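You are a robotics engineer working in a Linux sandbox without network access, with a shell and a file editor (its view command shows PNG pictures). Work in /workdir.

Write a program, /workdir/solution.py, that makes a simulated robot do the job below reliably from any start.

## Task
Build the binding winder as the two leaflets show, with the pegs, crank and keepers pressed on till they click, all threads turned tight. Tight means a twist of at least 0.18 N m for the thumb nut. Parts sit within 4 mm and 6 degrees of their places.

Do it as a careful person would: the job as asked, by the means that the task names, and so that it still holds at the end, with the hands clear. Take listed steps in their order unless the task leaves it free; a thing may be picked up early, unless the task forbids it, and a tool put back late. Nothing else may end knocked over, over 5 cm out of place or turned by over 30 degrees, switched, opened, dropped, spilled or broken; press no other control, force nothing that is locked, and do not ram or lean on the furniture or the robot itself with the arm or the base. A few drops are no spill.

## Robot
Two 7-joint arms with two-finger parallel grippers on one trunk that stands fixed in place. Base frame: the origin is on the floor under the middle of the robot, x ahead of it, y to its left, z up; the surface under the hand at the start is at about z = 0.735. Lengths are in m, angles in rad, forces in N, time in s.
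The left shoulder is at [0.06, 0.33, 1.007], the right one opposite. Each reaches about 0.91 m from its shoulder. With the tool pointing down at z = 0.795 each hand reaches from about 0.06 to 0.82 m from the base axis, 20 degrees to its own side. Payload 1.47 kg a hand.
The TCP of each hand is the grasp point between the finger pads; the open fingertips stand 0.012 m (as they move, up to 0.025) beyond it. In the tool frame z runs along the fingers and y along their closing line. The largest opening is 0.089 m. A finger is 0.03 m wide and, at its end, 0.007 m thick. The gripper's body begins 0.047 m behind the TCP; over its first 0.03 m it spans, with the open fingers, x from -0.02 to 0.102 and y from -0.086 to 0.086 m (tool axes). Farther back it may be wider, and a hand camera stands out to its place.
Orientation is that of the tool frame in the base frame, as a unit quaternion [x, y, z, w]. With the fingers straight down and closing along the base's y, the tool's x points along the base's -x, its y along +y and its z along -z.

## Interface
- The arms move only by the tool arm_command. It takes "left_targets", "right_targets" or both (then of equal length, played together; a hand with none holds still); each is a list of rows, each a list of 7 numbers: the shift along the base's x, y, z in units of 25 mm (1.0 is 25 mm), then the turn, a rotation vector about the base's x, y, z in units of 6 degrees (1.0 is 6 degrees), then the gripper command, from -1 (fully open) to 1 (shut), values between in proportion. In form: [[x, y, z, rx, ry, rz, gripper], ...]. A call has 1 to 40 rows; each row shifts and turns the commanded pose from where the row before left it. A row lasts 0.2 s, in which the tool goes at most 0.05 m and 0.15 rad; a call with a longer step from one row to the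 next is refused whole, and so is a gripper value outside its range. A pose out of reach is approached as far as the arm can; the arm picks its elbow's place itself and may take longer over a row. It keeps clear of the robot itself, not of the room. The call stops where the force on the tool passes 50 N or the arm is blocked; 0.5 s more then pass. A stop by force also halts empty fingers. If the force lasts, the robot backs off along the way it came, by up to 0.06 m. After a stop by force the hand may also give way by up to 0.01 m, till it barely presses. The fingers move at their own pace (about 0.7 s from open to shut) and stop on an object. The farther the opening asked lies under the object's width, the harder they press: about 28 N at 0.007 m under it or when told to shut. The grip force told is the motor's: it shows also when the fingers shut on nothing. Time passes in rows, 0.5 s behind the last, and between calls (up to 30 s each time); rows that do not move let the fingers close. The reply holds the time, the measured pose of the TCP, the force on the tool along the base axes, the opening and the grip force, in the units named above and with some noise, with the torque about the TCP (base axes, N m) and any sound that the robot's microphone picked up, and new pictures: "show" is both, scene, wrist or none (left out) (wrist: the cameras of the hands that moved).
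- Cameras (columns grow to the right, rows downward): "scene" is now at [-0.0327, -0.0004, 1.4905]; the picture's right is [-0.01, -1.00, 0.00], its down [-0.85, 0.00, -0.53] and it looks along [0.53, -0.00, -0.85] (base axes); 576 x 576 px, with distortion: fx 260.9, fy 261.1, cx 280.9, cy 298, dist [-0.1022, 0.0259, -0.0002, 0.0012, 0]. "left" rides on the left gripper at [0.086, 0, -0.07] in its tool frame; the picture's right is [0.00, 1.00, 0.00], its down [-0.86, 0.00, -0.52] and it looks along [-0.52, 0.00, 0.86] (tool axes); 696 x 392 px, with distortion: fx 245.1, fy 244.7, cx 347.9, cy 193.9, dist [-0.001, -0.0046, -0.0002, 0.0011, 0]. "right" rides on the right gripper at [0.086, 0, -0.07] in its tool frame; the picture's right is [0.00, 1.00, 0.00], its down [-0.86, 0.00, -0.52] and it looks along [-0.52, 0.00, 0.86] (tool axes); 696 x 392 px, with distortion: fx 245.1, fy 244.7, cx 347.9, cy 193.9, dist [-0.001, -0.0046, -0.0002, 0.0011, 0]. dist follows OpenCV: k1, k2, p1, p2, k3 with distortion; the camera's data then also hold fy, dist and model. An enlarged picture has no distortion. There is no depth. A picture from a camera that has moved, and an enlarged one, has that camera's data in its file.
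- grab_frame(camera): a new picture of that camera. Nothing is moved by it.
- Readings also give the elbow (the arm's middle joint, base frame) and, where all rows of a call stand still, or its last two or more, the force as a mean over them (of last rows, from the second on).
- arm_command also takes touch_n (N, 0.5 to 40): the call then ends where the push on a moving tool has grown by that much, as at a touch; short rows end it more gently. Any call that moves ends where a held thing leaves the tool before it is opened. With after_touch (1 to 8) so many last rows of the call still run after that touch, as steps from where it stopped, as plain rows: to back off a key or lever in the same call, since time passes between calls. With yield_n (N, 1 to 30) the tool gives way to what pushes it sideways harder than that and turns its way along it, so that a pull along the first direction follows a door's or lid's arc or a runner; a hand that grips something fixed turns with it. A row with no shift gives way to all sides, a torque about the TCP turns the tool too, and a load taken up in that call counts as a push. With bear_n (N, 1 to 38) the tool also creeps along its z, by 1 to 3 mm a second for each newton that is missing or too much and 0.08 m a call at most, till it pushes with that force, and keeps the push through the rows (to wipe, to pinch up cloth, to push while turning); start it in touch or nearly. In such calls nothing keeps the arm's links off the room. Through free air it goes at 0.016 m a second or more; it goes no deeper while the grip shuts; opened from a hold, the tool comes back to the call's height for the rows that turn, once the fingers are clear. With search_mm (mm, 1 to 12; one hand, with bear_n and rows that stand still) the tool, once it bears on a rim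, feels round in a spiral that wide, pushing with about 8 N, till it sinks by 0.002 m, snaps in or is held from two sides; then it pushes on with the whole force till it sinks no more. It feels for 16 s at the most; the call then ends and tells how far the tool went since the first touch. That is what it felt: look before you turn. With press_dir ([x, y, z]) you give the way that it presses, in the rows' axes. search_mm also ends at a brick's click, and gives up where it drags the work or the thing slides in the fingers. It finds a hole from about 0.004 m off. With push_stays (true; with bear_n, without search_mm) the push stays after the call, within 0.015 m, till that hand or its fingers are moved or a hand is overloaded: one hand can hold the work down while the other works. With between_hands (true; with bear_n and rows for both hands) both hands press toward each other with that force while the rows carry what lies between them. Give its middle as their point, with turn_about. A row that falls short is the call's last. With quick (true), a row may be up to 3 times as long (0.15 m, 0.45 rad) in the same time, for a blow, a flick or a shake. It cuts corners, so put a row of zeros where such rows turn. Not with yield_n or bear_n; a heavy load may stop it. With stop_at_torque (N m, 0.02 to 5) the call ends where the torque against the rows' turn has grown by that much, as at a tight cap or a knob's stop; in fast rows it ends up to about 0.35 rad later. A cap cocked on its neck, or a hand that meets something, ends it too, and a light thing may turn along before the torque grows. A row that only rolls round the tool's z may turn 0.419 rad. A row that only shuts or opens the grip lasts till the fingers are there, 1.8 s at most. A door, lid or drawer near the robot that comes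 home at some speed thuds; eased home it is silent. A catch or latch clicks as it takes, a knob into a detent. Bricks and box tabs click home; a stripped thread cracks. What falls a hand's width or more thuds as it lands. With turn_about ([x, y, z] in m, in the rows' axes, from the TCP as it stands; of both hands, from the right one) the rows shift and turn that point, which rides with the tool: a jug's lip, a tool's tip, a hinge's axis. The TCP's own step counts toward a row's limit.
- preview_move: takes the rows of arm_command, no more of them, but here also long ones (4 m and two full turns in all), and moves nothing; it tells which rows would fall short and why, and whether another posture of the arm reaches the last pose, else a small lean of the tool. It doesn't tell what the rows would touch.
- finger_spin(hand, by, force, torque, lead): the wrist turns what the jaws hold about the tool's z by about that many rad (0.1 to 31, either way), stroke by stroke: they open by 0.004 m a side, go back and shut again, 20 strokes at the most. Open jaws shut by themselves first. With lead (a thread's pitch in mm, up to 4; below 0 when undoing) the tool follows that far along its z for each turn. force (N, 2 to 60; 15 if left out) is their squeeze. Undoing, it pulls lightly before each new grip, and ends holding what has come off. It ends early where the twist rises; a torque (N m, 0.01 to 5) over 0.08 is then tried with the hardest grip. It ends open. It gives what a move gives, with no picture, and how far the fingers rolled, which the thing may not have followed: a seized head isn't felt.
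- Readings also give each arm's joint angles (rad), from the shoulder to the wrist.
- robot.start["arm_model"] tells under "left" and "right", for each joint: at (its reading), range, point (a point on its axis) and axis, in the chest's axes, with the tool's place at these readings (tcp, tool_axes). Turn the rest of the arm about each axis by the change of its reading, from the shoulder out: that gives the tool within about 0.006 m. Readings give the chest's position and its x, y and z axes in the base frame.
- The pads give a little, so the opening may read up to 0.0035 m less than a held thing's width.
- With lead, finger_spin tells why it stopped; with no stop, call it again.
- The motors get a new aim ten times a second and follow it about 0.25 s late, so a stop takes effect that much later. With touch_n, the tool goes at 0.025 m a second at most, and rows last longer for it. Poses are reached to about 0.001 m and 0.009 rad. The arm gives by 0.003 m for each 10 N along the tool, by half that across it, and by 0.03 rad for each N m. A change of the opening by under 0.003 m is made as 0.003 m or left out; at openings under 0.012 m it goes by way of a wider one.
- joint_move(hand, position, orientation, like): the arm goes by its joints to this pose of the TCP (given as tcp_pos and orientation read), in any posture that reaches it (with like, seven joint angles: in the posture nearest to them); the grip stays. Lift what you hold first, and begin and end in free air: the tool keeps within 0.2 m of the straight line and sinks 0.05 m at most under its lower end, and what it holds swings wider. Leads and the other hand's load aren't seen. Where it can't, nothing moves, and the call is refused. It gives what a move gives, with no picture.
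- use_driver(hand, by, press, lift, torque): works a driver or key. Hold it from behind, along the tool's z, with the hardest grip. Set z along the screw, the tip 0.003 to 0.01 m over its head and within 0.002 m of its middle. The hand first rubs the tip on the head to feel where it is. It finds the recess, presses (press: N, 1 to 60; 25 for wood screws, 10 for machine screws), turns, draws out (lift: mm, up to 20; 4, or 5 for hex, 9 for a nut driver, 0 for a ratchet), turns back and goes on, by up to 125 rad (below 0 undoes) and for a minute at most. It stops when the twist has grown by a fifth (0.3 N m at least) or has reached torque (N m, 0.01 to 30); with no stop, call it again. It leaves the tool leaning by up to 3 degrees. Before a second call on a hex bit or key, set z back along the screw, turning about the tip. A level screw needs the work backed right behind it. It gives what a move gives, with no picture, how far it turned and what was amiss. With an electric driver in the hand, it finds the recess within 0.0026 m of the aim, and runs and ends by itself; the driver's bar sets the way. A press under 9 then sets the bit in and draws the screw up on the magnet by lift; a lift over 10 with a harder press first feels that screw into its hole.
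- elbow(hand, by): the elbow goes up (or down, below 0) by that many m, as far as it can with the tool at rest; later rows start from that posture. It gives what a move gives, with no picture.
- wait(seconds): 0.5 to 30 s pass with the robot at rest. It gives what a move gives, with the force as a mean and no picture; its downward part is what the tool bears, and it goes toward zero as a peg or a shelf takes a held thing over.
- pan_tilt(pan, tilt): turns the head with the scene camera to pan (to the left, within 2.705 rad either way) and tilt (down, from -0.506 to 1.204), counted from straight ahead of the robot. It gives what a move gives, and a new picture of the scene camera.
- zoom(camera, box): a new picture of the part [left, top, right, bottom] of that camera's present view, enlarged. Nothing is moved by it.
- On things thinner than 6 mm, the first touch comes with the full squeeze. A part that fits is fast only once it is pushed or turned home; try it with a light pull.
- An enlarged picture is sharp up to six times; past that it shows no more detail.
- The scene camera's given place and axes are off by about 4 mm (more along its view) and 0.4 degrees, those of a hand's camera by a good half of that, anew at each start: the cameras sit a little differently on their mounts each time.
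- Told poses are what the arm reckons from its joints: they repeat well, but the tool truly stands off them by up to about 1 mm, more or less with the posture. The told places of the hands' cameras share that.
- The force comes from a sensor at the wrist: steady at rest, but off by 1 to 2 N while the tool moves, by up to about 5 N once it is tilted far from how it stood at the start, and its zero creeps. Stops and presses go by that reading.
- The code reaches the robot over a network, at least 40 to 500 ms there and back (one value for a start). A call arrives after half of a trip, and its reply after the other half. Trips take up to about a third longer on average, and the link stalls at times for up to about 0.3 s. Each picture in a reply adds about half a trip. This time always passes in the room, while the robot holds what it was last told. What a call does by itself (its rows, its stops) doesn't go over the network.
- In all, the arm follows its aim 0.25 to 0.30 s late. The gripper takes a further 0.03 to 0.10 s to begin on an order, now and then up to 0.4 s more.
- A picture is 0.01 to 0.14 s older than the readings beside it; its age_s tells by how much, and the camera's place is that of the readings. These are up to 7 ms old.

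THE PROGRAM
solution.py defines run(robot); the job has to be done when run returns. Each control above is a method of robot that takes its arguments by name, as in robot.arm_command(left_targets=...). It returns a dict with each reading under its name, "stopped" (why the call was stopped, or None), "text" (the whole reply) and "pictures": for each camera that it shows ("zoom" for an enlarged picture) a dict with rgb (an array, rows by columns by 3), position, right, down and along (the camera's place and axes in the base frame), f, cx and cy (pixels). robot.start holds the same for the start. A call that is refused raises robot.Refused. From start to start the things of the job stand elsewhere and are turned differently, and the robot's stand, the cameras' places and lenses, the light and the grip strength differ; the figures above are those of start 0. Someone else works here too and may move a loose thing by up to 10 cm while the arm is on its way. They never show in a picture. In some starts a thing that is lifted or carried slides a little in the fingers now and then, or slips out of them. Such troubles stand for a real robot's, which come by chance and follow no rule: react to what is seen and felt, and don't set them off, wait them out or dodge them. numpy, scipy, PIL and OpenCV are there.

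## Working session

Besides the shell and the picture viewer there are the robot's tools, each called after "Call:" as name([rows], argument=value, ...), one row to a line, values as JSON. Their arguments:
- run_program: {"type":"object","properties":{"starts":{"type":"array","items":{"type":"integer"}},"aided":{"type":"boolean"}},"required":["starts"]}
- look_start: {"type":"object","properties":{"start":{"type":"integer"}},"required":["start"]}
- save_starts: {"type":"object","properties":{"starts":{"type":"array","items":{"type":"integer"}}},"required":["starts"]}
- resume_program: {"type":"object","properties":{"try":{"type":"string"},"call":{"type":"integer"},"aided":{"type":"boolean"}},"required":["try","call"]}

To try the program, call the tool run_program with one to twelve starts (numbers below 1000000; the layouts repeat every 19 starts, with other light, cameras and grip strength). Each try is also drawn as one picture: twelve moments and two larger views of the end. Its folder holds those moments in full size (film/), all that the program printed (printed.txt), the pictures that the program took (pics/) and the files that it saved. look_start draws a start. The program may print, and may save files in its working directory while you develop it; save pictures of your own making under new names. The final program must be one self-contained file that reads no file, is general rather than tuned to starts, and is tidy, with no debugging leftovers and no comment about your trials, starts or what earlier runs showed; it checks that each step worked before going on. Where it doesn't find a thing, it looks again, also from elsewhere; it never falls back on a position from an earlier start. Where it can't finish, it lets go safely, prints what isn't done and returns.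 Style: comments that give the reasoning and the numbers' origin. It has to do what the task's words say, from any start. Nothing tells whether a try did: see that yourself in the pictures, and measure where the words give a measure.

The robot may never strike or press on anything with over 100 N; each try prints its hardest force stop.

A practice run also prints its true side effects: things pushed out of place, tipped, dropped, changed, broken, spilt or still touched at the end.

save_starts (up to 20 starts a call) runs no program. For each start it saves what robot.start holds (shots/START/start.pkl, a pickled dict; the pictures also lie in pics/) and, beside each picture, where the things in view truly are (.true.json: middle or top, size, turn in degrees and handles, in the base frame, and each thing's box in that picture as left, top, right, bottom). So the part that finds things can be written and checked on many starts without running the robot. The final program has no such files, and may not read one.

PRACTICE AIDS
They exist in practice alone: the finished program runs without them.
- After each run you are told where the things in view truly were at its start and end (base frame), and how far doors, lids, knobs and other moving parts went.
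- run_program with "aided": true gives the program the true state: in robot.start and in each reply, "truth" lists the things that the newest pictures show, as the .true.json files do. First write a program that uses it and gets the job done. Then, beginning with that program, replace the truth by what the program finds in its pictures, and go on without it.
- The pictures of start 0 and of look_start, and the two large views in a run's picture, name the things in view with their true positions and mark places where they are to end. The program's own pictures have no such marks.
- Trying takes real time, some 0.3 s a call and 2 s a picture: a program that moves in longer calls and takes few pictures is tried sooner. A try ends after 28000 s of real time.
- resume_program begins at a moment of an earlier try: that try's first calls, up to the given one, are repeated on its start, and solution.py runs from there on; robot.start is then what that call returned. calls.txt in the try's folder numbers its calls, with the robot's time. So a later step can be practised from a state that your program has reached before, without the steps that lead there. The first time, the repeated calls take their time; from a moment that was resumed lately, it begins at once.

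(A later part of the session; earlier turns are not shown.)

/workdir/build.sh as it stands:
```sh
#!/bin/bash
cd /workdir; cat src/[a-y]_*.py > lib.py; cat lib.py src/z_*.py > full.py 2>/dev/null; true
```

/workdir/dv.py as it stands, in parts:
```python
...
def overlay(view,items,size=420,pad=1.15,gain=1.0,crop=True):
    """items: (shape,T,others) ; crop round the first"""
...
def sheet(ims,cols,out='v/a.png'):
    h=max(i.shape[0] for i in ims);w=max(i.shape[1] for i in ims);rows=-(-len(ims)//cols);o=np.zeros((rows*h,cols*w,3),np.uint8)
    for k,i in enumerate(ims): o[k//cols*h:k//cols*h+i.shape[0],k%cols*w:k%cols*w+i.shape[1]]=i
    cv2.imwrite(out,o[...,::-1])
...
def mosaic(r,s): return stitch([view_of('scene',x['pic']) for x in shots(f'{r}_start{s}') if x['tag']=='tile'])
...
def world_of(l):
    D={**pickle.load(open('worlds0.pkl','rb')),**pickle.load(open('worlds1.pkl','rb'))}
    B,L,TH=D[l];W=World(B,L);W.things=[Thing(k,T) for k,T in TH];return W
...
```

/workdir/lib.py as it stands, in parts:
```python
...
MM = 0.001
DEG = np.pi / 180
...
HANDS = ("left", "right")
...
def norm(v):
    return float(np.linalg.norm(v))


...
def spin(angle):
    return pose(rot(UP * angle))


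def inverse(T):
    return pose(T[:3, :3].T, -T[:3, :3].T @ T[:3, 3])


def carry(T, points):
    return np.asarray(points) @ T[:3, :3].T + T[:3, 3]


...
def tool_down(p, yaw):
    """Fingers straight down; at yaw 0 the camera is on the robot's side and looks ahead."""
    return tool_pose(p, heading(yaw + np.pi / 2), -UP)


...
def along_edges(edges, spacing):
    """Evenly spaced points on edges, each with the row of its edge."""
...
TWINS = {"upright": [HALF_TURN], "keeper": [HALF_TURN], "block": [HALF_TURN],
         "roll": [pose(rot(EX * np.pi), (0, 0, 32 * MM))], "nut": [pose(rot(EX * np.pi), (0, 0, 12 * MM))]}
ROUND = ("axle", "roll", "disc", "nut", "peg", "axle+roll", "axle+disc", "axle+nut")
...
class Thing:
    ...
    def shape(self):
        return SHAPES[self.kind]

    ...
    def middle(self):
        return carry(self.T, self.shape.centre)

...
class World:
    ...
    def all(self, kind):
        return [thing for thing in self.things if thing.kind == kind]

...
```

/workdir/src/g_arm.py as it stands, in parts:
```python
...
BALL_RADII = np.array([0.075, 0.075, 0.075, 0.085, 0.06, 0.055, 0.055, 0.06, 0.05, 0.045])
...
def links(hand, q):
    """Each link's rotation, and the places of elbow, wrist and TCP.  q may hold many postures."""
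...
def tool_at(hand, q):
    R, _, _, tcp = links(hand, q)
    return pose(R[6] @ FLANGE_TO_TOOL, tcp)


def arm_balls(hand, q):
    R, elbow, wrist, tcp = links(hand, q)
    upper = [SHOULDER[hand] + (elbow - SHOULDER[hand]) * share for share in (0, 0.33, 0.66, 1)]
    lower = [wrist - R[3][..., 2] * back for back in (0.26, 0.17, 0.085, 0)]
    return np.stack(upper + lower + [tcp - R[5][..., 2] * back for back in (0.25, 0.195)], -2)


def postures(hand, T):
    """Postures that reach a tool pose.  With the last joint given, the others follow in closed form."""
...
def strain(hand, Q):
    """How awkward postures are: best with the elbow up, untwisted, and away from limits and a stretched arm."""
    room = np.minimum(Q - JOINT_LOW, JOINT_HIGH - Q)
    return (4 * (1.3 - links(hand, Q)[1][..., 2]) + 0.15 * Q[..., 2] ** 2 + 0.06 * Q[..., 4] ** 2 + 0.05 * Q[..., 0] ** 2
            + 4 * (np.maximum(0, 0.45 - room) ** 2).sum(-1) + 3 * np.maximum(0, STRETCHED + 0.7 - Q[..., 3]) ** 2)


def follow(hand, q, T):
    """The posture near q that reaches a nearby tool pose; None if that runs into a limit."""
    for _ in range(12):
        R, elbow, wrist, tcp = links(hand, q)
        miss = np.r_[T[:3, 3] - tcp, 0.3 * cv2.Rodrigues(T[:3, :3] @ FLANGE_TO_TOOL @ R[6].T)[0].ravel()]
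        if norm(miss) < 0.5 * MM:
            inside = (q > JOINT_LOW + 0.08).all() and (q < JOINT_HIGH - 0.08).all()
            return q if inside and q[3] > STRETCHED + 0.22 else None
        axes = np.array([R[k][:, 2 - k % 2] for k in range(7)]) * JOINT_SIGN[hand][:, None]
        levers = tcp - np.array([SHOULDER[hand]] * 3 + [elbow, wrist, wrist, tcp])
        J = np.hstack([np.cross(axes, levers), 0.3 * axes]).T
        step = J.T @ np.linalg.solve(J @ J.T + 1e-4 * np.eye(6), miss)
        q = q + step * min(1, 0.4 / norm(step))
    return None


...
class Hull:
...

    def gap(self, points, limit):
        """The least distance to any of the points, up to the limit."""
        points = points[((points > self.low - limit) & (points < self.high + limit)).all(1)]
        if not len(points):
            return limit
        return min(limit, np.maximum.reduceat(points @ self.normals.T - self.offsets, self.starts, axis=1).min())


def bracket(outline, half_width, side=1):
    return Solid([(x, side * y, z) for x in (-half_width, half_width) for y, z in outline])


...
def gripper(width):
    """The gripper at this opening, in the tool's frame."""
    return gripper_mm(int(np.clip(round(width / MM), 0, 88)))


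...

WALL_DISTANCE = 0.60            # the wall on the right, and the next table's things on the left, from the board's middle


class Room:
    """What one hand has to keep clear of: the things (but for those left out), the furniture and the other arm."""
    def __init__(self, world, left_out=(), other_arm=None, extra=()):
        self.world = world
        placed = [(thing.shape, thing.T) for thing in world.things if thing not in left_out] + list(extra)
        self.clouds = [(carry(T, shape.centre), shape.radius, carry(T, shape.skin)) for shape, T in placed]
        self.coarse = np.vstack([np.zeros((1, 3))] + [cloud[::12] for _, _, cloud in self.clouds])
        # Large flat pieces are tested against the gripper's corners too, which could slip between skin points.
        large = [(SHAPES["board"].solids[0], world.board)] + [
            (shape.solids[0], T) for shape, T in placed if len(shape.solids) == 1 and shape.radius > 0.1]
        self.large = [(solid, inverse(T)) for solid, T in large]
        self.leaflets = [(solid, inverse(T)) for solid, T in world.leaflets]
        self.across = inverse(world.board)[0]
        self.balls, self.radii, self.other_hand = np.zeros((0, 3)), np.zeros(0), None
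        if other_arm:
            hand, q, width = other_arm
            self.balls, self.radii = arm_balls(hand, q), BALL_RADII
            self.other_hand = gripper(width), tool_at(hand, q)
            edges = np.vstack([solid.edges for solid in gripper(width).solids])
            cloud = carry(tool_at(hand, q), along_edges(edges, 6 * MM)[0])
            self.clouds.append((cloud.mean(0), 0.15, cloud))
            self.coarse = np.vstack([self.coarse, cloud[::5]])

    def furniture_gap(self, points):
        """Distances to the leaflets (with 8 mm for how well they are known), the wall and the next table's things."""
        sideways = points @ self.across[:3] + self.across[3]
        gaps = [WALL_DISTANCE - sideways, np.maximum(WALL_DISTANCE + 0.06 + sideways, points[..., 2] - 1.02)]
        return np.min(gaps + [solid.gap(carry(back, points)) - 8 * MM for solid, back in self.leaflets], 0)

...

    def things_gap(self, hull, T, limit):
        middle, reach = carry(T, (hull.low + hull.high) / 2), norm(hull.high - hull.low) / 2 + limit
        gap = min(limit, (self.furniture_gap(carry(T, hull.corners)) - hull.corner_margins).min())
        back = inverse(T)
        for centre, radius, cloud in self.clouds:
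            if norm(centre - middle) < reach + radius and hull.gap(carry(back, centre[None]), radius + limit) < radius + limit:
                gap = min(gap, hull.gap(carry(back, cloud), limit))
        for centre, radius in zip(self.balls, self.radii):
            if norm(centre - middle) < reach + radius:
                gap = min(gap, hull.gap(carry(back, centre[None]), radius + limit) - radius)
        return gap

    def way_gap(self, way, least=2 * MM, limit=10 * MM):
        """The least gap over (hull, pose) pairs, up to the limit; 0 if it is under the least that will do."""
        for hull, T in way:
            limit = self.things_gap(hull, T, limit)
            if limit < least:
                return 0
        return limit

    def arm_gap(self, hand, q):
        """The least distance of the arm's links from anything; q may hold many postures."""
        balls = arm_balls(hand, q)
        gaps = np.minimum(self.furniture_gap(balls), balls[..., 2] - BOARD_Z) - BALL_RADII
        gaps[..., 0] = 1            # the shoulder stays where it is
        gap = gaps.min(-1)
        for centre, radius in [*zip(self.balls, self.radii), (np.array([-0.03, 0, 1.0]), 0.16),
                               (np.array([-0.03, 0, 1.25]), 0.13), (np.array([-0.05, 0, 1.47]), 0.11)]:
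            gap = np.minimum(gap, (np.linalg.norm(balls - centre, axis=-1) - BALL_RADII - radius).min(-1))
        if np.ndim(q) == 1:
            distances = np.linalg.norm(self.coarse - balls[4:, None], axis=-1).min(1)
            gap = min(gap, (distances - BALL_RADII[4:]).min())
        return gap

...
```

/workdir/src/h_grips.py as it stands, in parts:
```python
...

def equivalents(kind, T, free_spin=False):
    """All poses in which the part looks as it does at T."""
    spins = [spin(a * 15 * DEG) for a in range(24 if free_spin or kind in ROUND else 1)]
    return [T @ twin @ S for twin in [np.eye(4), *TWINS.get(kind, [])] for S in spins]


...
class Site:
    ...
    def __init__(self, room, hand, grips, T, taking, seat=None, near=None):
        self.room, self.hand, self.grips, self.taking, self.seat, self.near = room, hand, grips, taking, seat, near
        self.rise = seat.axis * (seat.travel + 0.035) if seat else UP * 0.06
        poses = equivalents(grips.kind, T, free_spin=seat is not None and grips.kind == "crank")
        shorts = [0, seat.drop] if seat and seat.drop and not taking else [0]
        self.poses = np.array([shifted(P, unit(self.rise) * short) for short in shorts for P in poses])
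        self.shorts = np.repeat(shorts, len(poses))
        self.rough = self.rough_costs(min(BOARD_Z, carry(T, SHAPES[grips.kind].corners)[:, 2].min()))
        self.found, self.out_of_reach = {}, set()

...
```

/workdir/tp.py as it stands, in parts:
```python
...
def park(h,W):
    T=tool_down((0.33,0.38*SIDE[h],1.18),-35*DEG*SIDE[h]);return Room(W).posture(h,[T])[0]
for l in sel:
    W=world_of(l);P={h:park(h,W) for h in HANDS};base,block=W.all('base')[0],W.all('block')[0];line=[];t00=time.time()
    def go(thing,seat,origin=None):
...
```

View /workdir/v/a.png

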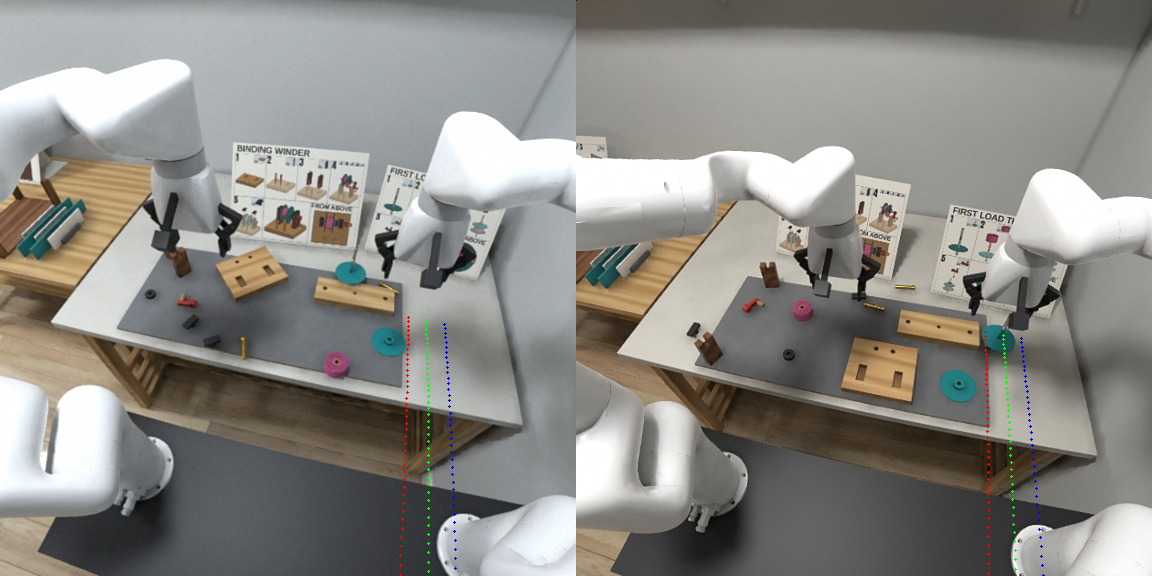

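```bash
cd /workdir; python3 - <<'EOF'
s=open('src/g_arm.py').read()
s=s.replace('''WALL_DISTANCE = 0.60            # the wall on the right, and the next table's things on the left, from the board's middle
''','''# The table ends this far from the board's middle.  Behind its ends are a wall (right) and another table's things (left).
TABLE_END = 0.625
''')
s=s.replace("gaps = [WALL_DISTANCE - sideways, np.maximum(WALL_DISTANCE + 0.06 + sideways, points[..., 2] - 1.02)]","gaps = [TABLE_END - sideways, np.maximum(TABLE_END + 0.035 + sideways, points[..., 2] - 1.02)]")
old=s[s.index("    def things_gap(self"):s.index("    def arm_gap(self")]
new='''    def things_gap(self, hull, T, limit):
        """The hull's distance from everything but the floor, up to the limit."""
        back = inverse(T)
        gap = min(limit, (self.furniture_gap(carry(T, hull.corners)) - hull.corner_margins).min())
        if len(self.balls):
            gap = min(gap, (hull.gaps(carry(back, self.balls)) - self.radii).min())
        for k in np.nonzero(hull.gaps(carry(back, self.centres)) < self.sizes + limit)[0]:
            gap = min(gap, hull.gap(carry(back, self.clouds[k]), limit))
        return gap

    def way_gap(self, way, least=2 * MM, limit=10 * MM):
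        """The least gap over (hull, pose) pairs, up to the limit; 0 if it is under the least that will do."""
        hull, T = way[0]
        if hull.gap(carry(inverse(T), self.coarse), least) < least:
            return 0
        for hull, T in way:
            limit = self.things_gap(hull, T, limit)
            if limit < least:
                return 0
        return limit

'''
s=s.replace(old,new)
old=s[s.index("        self.clouds = [(carry(T, shape.centre)"):s.index("        # Large flat pieces")]
s=s.replace(old,"        self.clouds = [carry(T, shape.skin) for shape, T in placed]\n")
old=s[s.index("        self.balls, self.radii, self.other_hand"):s.index("    def furniture_gap")]
new='''        self.balls, self.radii = np.zeros((0, 3)), np.zeros(0)
        if other_arm:
            hand, q, width = other_arm
            self.balls, self.radii = arm_balls(hand, q), BALL_RADII
            edges = np.vstack([solid.edges for solid in gripper(width).solids])
            self.clouds.append(carry(tool_at(hand, q), along_edges(edges, 6 * MM)[0]))
        self.coarse = np.vstack([np.zeros((1, 3))] + [cloud[::12] for cloud in self.clouds])
        self.centres = np.array([(cloud.min(0) + cloud.max(0)) / 2 for cloud in self.clouds]).reshape(-1, 3)
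        self.sizes = np.array([np.linalg.norm(cloud - c, axis=1).max() for cloud, c in zip(self.clouds, self.centres)])

'''
s=s.replace(old,new)
old=s[s.index("    def gap(self, points, limit):"):s.index("def bracket")]
new='''    def gaps(self, points):
        return np.maximum.reduceat(self.normals @ points.T - self.offsets[:, None], self.starts).min(0)

    def gap(self, points, limit):
        """The least distance to any of the points, up to the limit."""
        points = points[((points > self.low - limit) & (points < self.high + limit)).all(1)]
        return min(limit, self.gaps(points).min()) if len(points) else limit


'''
s=s.replace(old,new)
s=s.replace('''def follow(hand, q, T):''','''def easiest_posture(hand, T):
    Q = postures(hand, T)
    return Q[strain(hand, Q).argmin()]


# Parked here, an arm is out of the other's way and of the head camera's view of the table, and off the wall.
PARKED = {"left": easiest_posture("left", tool_down((0.33, 0.38, 1.18), -35 * DEG)),
          "right": easiest_posture("right", tool_down((0.33, -0.31, 1.18), 35 * DEG))}


def follow(hand, q, T):''')
open('src/g_arm.py','w').write(s)
s=open('src/h_grips.py').read()
old=s[s.index("def equivalents"):s.index("# ----",s.index("def equivalents"))]
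new='''def equivalents(kind, T, taking, seated):
    """The poses that are as good as T.  A round part's two ends are told apart when it is taken."""
    spins = [spin(a * 15 * DEG) for a in range(24 if kind in ROUND or (seated and kind == "crank") else 1)]
    twins = TWINS.get(kind, []) if taking or kind not in ROUND else []
    return [T @ twin @ S for twin in [np.eye(4), *twins] for S in spins]


'''
s=s.replace(old,new)
s=s.replace('''equivalents(grips.kind, T, free_spin=seat is not None and grips.kind == "crank")''','''equivalents(grips.kind, T, taking, seat is not None)''')
open('src/h_grips.py','w').write(s)
s=open('tp.py').read()
s=s.replace("P={h:park(h,W) for h in HANDS}","P=PARKED")
open('tp.py','w').write(s)
EOF
./build.sh; export OMP_NUM_THREADS=1 OPENBLAS_NUM_THREADS=1; python3 - <<'EOF'
from dv import *
for h in HANDS: print(PARKED[h],links(h,PARKED[h])[1],[round(Room(world_of(l)).arm_gap(h,PARKED[h]),3) for l in (11,4,0)])
for l,k in((6,'nut'),(8,'peg')):
    W=world_of(l)
    for t in W.all(k): print(l,k,t.middle,t.T[:3,2],[(o.kind,round(norm(o.middle-t.middle),3)) for o in W.things if o is not t and norm(o.middle-t.middle)<0.13])
ims=[]
for r,s,k in(('011',6,'nut'),('012',27,'peg')):
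    v=mosaic(r,s);W=world_of(s%19);t=W.all(k)[-1];ims.append(overlay(v,[(t.shape,t.T)],400,pad=5))
sheet(ims,2)
EOF
(timeout 570 python3 tp.py 11 12 14 15 > o1.txt 2>&1 &) ; timeout 400 python3 tp.py 16 18 0 10; sleep 20; cat o1.txt
```

```text
[-0.17 -0.59 -0.01  1.95 -0.    1.78  2.35] [-0.06  0.31  1.28] [np.float64(0.097), np.float64(0.097), np.float64(0.097)]
[ 0.04 -0.6   0.02  1.96  0.01  1.79  2.59] [-0.06 -0.33  1.28] [np.float64(0.024), np.float64(0.055), np.float64(0.107)]
6 nut [0.27 0.38 0.76] [-0.76  0.64  0.01] [('upright', 0.032)]
8 peg [ 0.38 -0.12  0.75] [0.41 0.91 0.04] [('disc', 0.103)]
8 peg [0.73 0.01 0.74] [-0.48  0.88  0.04] []
16 ax:r0.9 ro:r1.4[9s] di:r2.3 nu:l2.9 cr:l5.2 pe:r4.2>l3.0 pe:r4.2 up:l0.6 up:l0.8 re:r2.4 ke:l1.4[7s] ke:r4.3 28s
18 ax:l0.8 ro:r1.4[10s] di:r2.1 nu:l2.1 cr:l3.2[4s] pe:r2.7>l3.0 pe:r2.9 up:l0.3 up:l0.4 re:r2.3 ke:l1.0 ke:l0.8 26s
0 ax:r0.4 ro:r1.3[7s] di:r1.9 nu:l2.6 cr:l3.2[5s] pe:l1.7>l2.9 pe:r4.9>r3.5 up:l0.3 up:l0.4 re:r2.4 ke:l1.3[7s] ke:r1.3 34s
10 ax:r0.4 ro:r1.5[9s] di:r1.9 nu:l2.1 cr:l5.7[11s] pe:r3.1 pe:l2.7 up:l0.3 up:l0.4 re:l3.5 ke:l1.0 ke:l0.9 30s
11 ax:r0.9 ro:r1.5[9s] di:r2.4 nu:l2.1 cr:l3.0 pe:l4.2 pe:r3.0>l3.0 up:l0.5 up:l0.6 re:l4.2 ke:l1.2[4s] ke:l0.9 25s
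12 ax:r0.4 ro:r1.4[10s] di:r1.9 nu:l2.2 cr:l1.2[13s]>r2.9[5s] pe:l3.2 pe:r2.9 up:l0.3 up:l0.3 re:r2.4 ke:l1.3[10s]>r1.1[10s] ke:l1.0 59s
14 ax:l0.9 ro:r1.3[10s] di:r2.0 nu:l2.0 cr:l4.5[10s] pe:r1.6>l2.9 pe:l3.1 up:l3.4>l0.4 up:l1.2>l2.0 re:r2.3 ke:l1.0[4s] ke:l0.8 37s
```

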